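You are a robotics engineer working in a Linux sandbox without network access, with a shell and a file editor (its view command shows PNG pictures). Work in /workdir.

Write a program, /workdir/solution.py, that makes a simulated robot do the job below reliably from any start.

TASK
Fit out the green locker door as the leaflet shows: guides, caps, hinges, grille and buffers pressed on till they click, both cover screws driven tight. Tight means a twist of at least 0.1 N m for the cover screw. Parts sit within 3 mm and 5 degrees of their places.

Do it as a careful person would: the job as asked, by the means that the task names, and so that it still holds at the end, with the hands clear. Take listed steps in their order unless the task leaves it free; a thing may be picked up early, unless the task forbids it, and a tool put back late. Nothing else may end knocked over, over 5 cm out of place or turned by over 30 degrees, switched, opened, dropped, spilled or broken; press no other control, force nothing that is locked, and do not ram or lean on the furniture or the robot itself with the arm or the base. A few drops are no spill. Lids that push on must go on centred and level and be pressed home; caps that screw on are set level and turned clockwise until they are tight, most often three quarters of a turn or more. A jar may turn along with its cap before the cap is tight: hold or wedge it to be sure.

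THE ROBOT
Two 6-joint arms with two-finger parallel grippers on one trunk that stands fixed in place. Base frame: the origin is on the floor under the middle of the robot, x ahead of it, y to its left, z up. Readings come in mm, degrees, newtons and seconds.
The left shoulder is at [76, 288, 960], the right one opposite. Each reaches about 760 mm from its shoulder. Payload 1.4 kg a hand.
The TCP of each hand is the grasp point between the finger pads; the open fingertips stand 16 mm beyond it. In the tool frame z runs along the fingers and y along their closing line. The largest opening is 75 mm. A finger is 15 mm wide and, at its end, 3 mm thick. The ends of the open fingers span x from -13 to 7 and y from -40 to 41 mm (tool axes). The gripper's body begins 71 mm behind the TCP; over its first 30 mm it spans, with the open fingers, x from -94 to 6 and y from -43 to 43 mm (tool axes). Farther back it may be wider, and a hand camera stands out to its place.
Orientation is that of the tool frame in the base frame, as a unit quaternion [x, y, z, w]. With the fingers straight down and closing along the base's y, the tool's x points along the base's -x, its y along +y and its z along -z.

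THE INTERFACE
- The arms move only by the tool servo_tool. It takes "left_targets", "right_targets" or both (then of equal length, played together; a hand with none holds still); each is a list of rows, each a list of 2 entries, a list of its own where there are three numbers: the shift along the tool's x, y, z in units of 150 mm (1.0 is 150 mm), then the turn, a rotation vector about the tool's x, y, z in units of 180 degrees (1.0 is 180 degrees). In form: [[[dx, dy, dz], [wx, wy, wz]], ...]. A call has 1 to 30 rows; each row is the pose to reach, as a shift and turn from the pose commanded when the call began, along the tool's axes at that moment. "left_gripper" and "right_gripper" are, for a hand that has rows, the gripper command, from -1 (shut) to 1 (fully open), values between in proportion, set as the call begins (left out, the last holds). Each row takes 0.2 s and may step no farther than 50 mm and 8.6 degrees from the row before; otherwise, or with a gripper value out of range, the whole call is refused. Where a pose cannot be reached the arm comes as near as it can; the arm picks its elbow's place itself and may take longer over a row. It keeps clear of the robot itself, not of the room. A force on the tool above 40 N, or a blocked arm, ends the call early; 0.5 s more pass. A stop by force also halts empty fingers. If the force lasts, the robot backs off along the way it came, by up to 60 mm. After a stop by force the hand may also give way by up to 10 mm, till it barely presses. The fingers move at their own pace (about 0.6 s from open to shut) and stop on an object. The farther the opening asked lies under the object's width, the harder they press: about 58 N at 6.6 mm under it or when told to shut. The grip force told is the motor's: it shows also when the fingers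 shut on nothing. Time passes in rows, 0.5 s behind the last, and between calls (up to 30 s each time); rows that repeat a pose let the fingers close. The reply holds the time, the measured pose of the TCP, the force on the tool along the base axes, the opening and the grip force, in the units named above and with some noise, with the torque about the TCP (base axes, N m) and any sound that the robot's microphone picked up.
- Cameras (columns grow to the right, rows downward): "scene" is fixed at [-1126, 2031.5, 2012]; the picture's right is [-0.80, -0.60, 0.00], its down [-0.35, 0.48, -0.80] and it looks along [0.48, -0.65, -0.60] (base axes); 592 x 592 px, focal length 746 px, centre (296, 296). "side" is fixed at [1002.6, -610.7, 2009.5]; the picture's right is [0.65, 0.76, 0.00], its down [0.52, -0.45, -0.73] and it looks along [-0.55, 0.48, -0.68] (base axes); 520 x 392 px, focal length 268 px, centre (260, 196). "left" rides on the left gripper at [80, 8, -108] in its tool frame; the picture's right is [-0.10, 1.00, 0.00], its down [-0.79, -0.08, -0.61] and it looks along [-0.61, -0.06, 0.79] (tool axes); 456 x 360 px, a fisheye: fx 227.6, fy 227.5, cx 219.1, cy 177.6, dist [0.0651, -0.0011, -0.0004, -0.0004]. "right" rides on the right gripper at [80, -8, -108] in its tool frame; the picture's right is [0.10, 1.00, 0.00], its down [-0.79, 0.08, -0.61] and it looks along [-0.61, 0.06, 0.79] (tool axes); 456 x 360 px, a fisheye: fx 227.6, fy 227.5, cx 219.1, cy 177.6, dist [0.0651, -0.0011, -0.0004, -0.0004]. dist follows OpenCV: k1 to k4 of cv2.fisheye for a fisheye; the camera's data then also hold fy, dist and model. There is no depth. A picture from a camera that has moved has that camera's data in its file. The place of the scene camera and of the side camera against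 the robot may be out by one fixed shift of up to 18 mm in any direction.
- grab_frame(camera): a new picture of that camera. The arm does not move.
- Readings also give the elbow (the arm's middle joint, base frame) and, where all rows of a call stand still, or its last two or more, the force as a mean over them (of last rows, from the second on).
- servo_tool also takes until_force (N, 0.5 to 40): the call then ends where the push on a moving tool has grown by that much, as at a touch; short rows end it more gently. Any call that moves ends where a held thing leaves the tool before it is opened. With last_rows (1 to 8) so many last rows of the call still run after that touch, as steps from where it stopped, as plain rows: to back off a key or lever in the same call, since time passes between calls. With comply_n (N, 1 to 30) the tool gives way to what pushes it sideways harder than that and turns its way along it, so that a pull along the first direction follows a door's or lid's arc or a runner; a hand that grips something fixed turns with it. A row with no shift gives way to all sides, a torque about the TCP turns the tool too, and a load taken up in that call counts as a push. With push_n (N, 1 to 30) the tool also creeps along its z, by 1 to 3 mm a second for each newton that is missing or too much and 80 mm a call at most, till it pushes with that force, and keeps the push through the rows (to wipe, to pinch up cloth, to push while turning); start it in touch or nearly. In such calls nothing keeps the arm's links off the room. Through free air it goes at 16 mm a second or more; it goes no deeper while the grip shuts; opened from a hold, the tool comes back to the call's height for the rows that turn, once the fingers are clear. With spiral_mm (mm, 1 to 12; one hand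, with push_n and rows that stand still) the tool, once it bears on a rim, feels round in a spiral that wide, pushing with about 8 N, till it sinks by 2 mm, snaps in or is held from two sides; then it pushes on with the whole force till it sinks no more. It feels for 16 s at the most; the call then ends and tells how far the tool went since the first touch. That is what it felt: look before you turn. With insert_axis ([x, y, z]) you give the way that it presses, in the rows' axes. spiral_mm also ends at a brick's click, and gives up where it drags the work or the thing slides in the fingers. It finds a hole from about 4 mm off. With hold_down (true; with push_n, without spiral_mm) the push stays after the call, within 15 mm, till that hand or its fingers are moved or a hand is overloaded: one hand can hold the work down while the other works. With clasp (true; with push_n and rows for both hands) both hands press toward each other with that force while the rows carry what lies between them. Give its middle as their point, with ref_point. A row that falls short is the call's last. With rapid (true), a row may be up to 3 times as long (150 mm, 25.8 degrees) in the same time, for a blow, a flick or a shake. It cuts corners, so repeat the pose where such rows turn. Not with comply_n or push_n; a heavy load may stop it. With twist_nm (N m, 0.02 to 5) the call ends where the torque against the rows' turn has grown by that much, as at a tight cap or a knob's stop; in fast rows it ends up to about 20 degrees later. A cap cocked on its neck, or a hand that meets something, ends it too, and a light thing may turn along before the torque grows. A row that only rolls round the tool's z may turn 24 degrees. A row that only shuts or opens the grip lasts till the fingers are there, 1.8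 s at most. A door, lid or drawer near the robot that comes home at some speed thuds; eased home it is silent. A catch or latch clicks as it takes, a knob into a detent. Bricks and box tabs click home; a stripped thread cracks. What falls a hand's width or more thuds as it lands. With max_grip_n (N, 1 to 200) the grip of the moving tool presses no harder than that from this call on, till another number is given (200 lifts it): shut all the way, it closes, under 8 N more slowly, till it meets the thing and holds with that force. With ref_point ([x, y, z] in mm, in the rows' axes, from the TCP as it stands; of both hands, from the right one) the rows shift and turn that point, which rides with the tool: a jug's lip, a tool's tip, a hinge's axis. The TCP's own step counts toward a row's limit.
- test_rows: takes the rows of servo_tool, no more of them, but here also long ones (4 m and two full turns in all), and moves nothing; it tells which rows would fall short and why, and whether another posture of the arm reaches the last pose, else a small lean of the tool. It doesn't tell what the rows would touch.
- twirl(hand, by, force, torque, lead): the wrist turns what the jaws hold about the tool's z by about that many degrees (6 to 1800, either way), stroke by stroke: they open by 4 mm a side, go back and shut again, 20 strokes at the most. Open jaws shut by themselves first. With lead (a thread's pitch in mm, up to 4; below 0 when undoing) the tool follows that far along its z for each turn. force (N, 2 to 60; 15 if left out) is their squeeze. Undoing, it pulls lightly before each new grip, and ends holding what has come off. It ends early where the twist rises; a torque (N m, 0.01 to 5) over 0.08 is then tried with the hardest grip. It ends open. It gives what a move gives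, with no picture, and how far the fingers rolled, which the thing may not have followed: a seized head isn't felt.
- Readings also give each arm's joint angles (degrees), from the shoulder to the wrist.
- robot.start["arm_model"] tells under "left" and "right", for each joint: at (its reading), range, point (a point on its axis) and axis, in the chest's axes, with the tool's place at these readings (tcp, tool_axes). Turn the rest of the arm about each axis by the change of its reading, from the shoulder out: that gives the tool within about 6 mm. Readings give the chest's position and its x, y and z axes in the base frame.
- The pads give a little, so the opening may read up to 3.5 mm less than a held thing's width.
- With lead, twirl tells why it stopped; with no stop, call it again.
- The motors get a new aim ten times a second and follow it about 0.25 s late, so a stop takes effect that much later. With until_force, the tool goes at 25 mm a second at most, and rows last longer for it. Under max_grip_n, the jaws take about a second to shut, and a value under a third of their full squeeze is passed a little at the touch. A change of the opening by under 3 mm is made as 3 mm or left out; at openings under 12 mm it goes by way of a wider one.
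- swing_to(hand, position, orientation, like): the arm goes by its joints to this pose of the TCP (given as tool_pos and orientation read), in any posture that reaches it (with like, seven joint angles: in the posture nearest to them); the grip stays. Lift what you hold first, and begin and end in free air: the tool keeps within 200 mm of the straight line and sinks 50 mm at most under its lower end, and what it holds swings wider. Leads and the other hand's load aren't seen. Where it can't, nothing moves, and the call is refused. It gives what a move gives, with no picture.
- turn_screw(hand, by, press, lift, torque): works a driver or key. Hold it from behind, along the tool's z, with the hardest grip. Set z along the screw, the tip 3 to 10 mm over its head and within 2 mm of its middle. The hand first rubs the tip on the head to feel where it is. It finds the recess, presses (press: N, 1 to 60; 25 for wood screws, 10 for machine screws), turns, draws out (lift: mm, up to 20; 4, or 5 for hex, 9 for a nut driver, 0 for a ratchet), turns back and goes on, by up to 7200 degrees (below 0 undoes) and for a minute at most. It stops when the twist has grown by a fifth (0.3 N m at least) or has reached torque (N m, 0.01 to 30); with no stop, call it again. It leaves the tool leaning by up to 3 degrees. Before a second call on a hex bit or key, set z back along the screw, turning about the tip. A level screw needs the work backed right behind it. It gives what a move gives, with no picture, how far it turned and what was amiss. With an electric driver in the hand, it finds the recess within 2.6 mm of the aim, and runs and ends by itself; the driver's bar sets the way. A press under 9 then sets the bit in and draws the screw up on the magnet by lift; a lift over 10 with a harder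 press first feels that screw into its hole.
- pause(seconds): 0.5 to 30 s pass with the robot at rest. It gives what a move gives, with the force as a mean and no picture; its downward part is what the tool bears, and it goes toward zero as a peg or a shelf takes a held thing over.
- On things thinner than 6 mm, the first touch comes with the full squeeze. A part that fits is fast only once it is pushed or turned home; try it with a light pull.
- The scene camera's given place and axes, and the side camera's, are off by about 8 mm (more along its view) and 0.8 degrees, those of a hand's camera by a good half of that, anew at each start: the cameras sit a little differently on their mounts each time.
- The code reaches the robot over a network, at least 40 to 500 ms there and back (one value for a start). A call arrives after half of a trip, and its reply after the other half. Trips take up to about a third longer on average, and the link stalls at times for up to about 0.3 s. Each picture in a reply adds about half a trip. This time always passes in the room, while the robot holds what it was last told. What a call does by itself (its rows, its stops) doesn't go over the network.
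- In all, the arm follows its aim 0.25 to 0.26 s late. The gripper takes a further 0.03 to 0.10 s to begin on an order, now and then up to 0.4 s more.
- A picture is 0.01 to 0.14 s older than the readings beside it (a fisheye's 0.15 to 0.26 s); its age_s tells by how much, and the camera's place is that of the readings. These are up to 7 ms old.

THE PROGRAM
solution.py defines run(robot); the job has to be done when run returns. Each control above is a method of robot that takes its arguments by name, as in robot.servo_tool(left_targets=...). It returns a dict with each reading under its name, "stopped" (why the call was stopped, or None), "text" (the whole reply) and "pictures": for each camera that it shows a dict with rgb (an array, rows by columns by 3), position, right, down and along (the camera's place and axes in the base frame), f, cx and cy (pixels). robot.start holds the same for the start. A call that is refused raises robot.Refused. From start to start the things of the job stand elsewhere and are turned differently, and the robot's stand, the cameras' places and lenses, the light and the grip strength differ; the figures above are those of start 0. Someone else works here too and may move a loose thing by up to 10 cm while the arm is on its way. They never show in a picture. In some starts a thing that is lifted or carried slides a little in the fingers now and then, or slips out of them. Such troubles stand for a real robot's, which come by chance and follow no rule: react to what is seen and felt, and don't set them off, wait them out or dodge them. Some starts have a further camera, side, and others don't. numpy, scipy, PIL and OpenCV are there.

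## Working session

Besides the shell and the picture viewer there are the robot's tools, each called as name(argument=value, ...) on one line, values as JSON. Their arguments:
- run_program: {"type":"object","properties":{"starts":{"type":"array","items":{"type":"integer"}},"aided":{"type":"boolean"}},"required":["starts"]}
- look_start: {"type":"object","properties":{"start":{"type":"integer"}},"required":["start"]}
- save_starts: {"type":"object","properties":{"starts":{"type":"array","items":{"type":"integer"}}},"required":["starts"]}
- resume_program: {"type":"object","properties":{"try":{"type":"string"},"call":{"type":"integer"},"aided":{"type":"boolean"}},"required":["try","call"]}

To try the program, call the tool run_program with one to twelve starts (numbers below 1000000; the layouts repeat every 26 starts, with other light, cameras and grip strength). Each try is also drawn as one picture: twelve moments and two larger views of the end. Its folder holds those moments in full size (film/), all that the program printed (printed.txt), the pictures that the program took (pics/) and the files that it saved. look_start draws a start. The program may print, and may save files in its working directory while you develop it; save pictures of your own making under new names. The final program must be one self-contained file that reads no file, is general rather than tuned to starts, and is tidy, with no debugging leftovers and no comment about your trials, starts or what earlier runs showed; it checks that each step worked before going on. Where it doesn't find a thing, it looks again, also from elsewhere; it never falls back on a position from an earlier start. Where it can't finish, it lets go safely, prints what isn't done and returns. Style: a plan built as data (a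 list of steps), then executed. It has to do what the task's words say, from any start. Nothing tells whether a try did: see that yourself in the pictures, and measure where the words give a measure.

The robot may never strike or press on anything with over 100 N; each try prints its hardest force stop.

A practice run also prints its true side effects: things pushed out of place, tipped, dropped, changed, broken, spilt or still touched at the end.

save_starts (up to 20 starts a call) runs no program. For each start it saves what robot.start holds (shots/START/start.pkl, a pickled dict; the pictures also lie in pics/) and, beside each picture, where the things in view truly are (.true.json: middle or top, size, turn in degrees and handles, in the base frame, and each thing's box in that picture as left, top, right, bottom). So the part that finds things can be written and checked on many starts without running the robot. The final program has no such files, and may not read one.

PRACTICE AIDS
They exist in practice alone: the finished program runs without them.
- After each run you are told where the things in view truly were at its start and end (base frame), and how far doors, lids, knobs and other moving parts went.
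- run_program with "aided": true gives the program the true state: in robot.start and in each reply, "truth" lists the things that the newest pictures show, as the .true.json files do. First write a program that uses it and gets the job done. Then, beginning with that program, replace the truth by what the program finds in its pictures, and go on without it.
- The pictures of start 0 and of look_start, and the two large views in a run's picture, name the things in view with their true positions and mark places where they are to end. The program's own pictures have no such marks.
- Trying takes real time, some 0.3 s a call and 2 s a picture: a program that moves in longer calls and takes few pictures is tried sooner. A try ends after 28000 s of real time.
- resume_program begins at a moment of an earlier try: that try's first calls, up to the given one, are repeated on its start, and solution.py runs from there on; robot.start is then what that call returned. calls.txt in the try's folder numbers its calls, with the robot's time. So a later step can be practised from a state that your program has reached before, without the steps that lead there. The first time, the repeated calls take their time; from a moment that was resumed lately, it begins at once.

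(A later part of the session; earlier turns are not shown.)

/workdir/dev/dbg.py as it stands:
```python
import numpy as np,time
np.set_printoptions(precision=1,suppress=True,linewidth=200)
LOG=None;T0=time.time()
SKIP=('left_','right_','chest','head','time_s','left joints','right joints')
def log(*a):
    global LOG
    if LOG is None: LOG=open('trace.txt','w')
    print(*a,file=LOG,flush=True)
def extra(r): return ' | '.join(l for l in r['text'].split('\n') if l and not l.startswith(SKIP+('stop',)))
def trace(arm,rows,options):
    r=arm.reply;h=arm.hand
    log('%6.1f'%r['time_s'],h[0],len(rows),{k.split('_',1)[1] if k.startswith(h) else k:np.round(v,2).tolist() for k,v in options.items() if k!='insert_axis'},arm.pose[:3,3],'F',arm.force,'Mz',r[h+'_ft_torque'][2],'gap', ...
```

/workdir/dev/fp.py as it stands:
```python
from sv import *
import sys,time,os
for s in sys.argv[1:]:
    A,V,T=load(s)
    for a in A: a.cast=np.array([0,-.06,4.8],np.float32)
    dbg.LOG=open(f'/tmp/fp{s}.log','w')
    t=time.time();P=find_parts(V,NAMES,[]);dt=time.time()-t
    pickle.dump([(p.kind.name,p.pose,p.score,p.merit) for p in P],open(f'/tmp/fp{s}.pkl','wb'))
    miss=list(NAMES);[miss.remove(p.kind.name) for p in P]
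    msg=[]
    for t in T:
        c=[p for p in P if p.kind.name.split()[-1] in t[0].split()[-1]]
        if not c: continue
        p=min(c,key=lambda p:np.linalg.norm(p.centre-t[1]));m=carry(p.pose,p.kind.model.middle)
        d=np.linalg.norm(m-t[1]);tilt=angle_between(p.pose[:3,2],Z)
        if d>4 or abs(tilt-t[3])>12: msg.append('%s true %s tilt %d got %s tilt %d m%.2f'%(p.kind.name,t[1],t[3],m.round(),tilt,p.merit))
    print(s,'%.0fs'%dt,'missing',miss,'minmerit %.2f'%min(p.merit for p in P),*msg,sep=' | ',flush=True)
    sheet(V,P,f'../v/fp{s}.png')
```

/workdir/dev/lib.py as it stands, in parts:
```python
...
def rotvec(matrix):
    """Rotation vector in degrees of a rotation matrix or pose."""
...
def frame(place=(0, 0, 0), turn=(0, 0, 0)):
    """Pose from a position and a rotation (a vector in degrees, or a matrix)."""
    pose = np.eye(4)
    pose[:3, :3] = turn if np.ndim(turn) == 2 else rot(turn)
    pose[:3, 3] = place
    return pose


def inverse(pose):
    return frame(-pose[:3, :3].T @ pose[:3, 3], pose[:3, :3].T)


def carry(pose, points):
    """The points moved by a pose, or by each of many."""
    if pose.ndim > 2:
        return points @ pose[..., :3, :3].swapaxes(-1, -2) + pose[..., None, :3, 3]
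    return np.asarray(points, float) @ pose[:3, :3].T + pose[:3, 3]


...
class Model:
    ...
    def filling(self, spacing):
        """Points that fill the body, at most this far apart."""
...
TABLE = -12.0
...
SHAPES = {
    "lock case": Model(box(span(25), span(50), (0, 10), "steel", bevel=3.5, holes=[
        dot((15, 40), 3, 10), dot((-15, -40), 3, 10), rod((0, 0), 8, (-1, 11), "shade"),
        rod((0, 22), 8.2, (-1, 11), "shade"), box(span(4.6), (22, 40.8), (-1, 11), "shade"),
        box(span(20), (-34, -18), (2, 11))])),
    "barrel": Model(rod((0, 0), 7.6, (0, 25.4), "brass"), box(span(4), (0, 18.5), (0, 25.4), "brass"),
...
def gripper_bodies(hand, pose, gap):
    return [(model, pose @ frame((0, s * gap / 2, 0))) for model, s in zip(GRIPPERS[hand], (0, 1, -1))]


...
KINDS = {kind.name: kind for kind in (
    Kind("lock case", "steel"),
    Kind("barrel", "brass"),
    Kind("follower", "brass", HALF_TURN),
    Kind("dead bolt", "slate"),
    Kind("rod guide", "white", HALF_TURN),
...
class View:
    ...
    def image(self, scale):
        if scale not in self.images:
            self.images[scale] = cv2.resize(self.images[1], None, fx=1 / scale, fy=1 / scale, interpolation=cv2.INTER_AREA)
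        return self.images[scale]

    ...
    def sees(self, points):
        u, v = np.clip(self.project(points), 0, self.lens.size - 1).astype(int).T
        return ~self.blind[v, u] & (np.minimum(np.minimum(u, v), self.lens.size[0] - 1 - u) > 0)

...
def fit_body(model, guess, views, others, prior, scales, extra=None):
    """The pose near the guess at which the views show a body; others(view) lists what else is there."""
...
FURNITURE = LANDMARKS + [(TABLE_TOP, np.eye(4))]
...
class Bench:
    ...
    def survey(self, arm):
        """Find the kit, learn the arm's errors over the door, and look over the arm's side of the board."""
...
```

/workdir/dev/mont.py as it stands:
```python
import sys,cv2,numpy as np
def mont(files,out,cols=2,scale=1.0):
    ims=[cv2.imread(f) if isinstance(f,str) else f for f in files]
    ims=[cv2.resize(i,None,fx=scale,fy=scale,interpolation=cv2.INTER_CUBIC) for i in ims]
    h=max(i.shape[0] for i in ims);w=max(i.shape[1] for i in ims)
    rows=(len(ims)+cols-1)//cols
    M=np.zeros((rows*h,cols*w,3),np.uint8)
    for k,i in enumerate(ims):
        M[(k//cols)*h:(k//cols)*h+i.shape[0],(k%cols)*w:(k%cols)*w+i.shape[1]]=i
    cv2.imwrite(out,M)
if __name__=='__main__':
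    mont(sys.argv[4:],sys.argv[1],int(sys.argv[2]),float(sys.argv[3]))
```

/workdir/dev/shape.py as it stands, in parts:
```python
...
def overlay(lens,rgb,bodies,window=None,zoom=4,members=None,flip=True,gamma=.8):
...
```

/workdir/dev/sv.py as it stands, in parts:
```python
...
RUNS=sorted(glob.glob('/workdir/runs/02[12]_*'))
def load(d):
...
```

```bash
cd /workdir; sed -i 's/^def log(\*a):/def log(*a,**k):/; s/print(\*a,file=LOG,flush=True)/print(*a,file=LOG,flush=True,**k)/' dev/dbg.py; cd dev; export OMP_NUM_THREADS=1 OPENBLAS_NUM_THREADS=1; python fp.py 45; cut -c1-1500 /tmp/fp45.log
```

```text
45 | 154s | missing | ['buffer'] | minmerit 0.25 | lock case true [-135.  219.    5.] tilt 0 got [-135.  219.    5.] tilt 179 m1.42 | barrel true [ 12. 254.  13.] tilt 0 got [-263.  201.   -5.] tilt 95 m0.45 | latch rod true [  5. 345.  14.] tilt 0 got [-178.  203.    4.] tilt 2 m0.64 | latch rod true [  5. 395.  14.] tilt 0 got [-178.  203.    4.] tilt 2 m0.64 | hinge true [-193. -233.   13.] tilt 0 got [-193. -233.   11.] tilt 80 m0.98 | cover screw true [-140. -188.    4.] tilt 78 got [ 36. 343.  14.] tilt 131 m1.27 | push cap true [  58. -238.    9.] tilt 0 got [  58. -238.    7.] tilt 178 m0.35 | cover screw true [-206. -203.   -8.] tilt 78 got [ 36. 343.  14.] tilt 131 m1.27 | buffer true [ 112. -193.    7.] tilt 90 got [ 134. -150.    7.] tilt 83 m0.46 | leaflet true [257.  90. 121.] tilt 0 got [384. 277. 126.] tilt 1 m0.34 | screwdriver true [ -18. -402.   20.] tilt 0 got [ -16. -403.   16.] tilt 0 m0.46
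offers | 40 | ffener 94281 1.65 [-162.   -0.    5.] | ffener 91592 1.57 [-162.    0.    4.] |  cover 53735 1.44 [-146. -402.   25.] | ffener 58175 0.85 [-168.   91.   10.] | k case 26370 1.24 [-158.  -24.   27.] | ch rod 20278 1.57 [-157.   60.    3.] | ch rod 19133 1.62 [-165.  -31.    4.] | k case 27812 0.83 [-160.   28.   12.] | k case 28536 0.81 [-159.   29.   13.] | ch rod 14440 1.59 [-169.  -65.    3.] | ch rod 10714 0.79 [-177.  158.    5.] | grille 11947 0.53 [ -52. -227.    8.] | grille 11789 0.53 [ -52. -227.    8.] | driver 7585 0.46 [ -45. -403.   16.] | grille 7471 0.30 [-161.   35.    8.]
offers | 12 | k case 53239 1.42 [-134.  219.    5.] | k case 48909 1.45 [-134.  219.    5.] | hinge 26101 1.45 [-145.  210.    9.] | hinge 25063 1.36 [-145.  217.   14.] | hinge 18821 1.33 [-144.  217.   11.] |  guide 12882 1.65 [-157.  210.   14.] | hinge 18278 1.06 [-112.  218.    7.] |  guide 8616 1.39 [-143.  204.   13.] |  guide 8377 1.24 [-107.  203.   16.] |  guide 7942 1.30 [-96. 221.   3.] | ch rod 7890 0.64 [-175.  203.    4.] | ch rod 3764 0.75 [-253. -254.   -2.] | ch rod 3967 0.53 [-166.  200.   -2.] | d bolt 2947 0.65 [ 69. 284.   7.] | sh cap 1829 0.76 [ 67. 284.  10.] | eaflet 2158 0.34 [384. 277. 126.] | sh cap 1217 0.47 [  20. -211.    9.] | buffer 703 0.46 [ 134. -150.    7.] | sh cap 804 0.35 [  58. -238.    7.] | sh cap 791 0.34 [65.  1. 12.] | buffer 649 0.41 [ 134. -149.    6.] | llower 930 0.25 [-216.  300.    1.] | llower 914 0.25 [-216.  300.    1.]
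offers | 12 | hinge 8627 0.98 [-194. -233.    5.] |  guide 6400 1.18 [-219.  149.   -4.] |  guide 4586 1.13 [-145.  372.    9.] |  guide 4887 1.01 [-187. -231.   16.] |  guide 4599 0.91 [-180. -230.   14.] | hinge 6335 0.60 [ -56. -310.   12.] |  guide 4127 0.78 [ -58. -319.    5.] |  guide 2983 0.50 [ -63. -319.   18.] | hinge 2989 0.40 [-229.  151.   -2.] | hinge 1883 0.40 [-16. 395.   8.] | barrel 380 0.53 [-256.  207.   -3.] | barrel 380 0.53 [-256.  207.   -3.] | barrel 380 0.53 [-256.  207.   -3.] | barrel 380 0.53 [-256.  207.   -3.]
offers | 0 |  screw 1527 1.41 [  3. 397.  11.] |  screw 1605 1.27 [ 34. 342.  12.] |  screw 1493 1.02 [ 13. 394.  10.] |  screw 1433 1.06 [ 32. 396.  13.] | barrel 384 0.48 [-254.  207.   -1.] | barrel 384 0.48 [-254.  207.   -1.]
offers | 0 | barrel 384 0.48 [-254.  207.   -1.] | barrel 384 0.48 [-254.  207.   -1.] | barrel 384 0.48 [-254.  207.   -1.] | barrel 384 0.48 [-254.  207.   -1.] | barrel 198 0.45 [-264.  202.   -5.]
```

View /workdir/v/fp45.png

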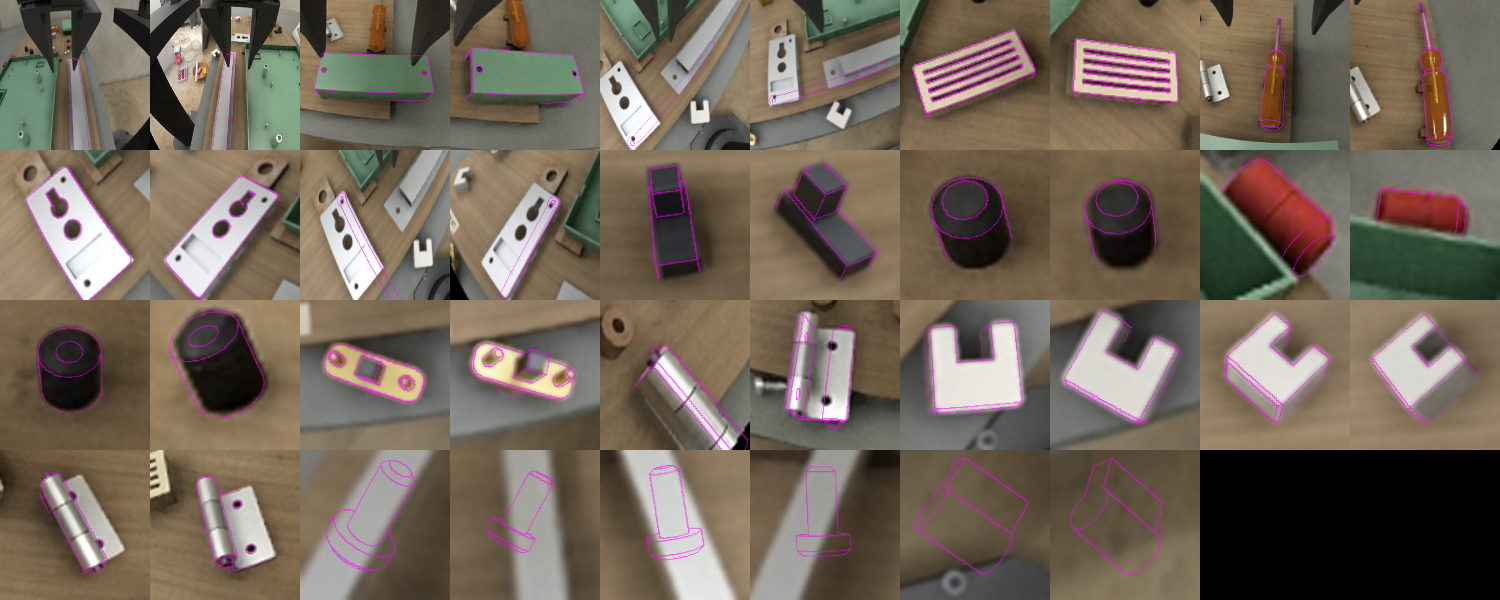

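```bash
cd /workdir/dev; export OMP_NUM_THREADS=1 OPENBLAS_NUM_THREADS=1; python - <<'E'
from sv import *
from mont import mont
np.set_printoptions(precision=2)
ims=[]
for d in RUNS[4:10]:
    A,V,T=pickle.load(open(d+'/survey.pkl','rb'));t=[t for t in T if t['name']=='leaflet'];
    A,V,T2=load(d);l=[x for x in T2 if x[0]=='leaflet']
    if not t: continue
    print(d[-2:],t[0]['size'],l[0])
    G=frame(l[0][1]*[1,1,0]+[0,0,TABLE],(l[0][2]+90)*Z if abs(l[0][2])>45 else l[0][2]*Z)@frame((-75,0,0))
    W=sorted(V,key=lambda v:-v.sees(carry(G,KINDS['leaflet'].filling[::50])).mean())[:6]
    P,I=fit_body(SHAPES['leaflet'],G,W,lambda v:FURNITURE,np.array([30,30,20,3,10,5.]),(8,8,8,4,4,4,2,2,1))
    print(P[:3,3],rotvec(P))
    if len(ims)<4:
        for v in W[:2]:
            eye=inverse(v.camera);ims.append(overlay(v.lens,v.image(1),[(m,eye@T) for m,T in [(SHAPES['leaflet'],P)]+FURNITURE+gripper_bodies(v.arm.hand,v.pose,v.gap)],((0,0),(456,280)),2,[0]))
mont(ims,'../v/a.png',2,.8)
E
```

```text
Traceback (most recent call last):
  File "<stdin>", line 17, in <module>
  File "/workdir/dev/mont.py", line 5, in mont
    h=max(i.shape[0] for i in ims);w=max(i.shape[1] for i in ims)
ValueError: max() iterable argument is empty
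```

View /workdir/v/a.png

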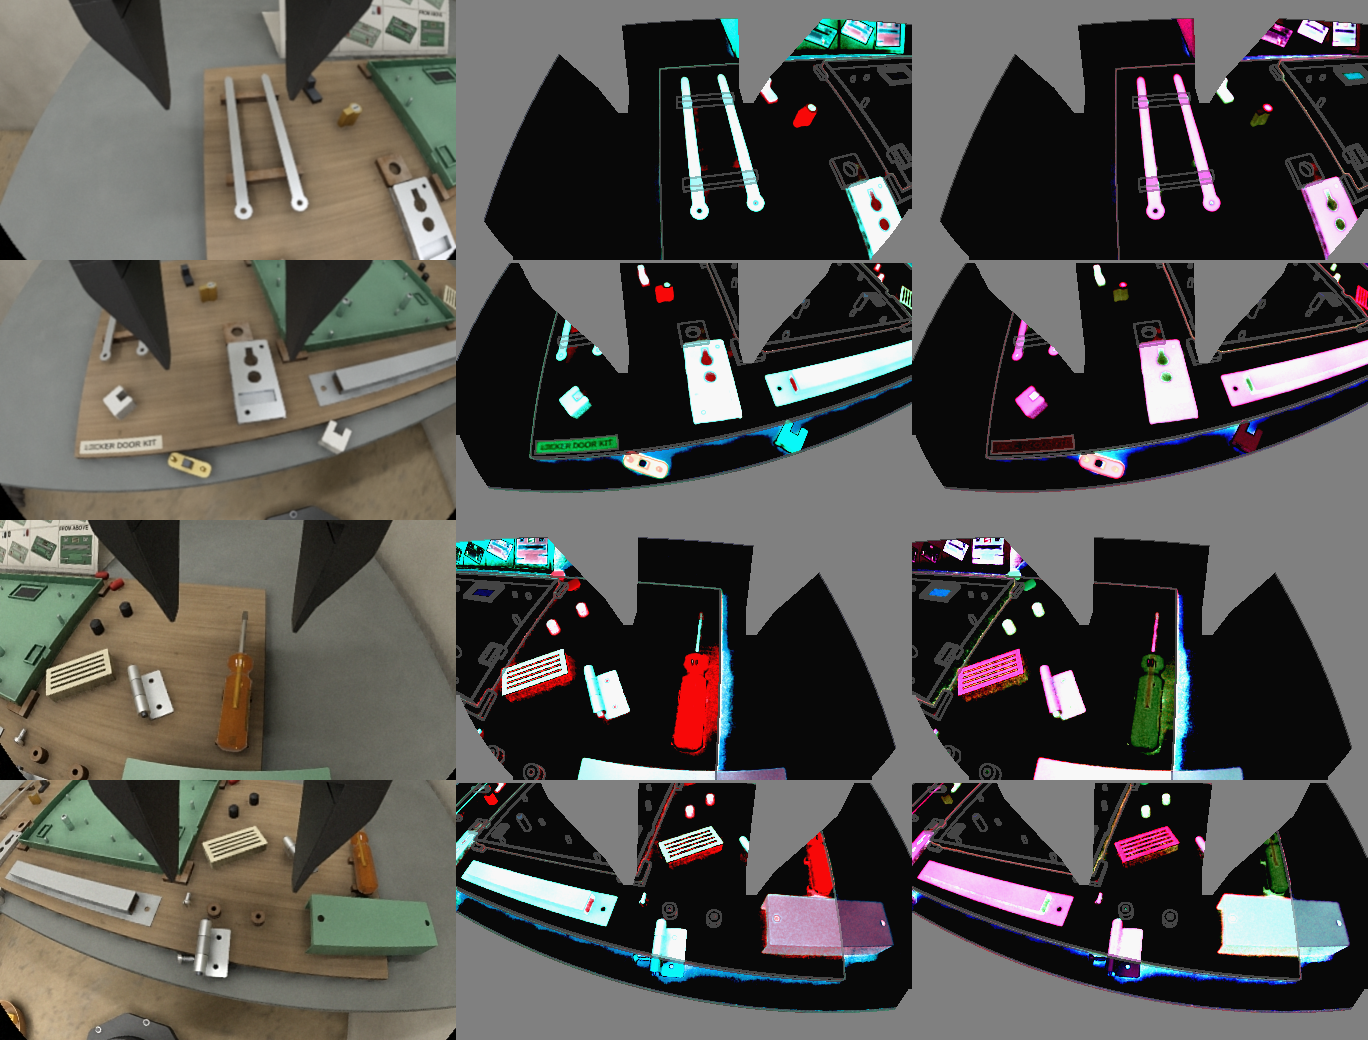

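```bash
cd /workdir/dev; export OMP_NUM_THREADS=1 OPENBLAS_NUM_THREADS=1; python - <<'E'
from sv import *
from mont import mont
np.set_printoptions(precision=1)
ims=[]
for d in RUNS[4:11]:
    A,V,T=pickle.load(open(d+'/survey.pkl','rb'));t=[t for t in T if 'leaflet' in t['name']];
    A,V,T2=load(d);l=[x for x in T2 if 'leaflet' in x[0]]
    if not t: continue
    G=frame(l[0][1]*[1,1,0]+[0,0,TABLE],((l[0][2]+45)%90-45)*Z)@frame((-75,0,0))
    W=sorted(V,key=lambda v:-v.sees(carry(G,KINDS['leaflet'].filling[::50])).mean())[:6]
    P,I=fit_body(SHAPES['leaflet'],G,W,lambda v:FURNITURE,np.array([30,30,20,3,10,5.]),(8,8,8,4,4,4,2,2,1))
    print(d[-2:],t[0]['size'],l[0],P[:3,3],rotvec(P))
    if len(ims)<4:
        for v in W[:2]:
            eye=inverse(v.camera);ims.append(overlay(v.lens,v.image(1),[(m,eye@T) for m,T in [(SHAPES['leaflet'],P)]+FURNITURE+gripper_bodies(v.arm.hand,v.pose,v.gap)],((0,0),(456,280)),2,[0]))
mont(ims,'../v/a.png',2,.7)
E
```

```text
45 [420.0, 193.0, 265.0] ('door leaflet', array([257.,  90., 121.]), -91.0, 0) [160.   92.4  -7.1] [-0.   9.  -1.3]
```

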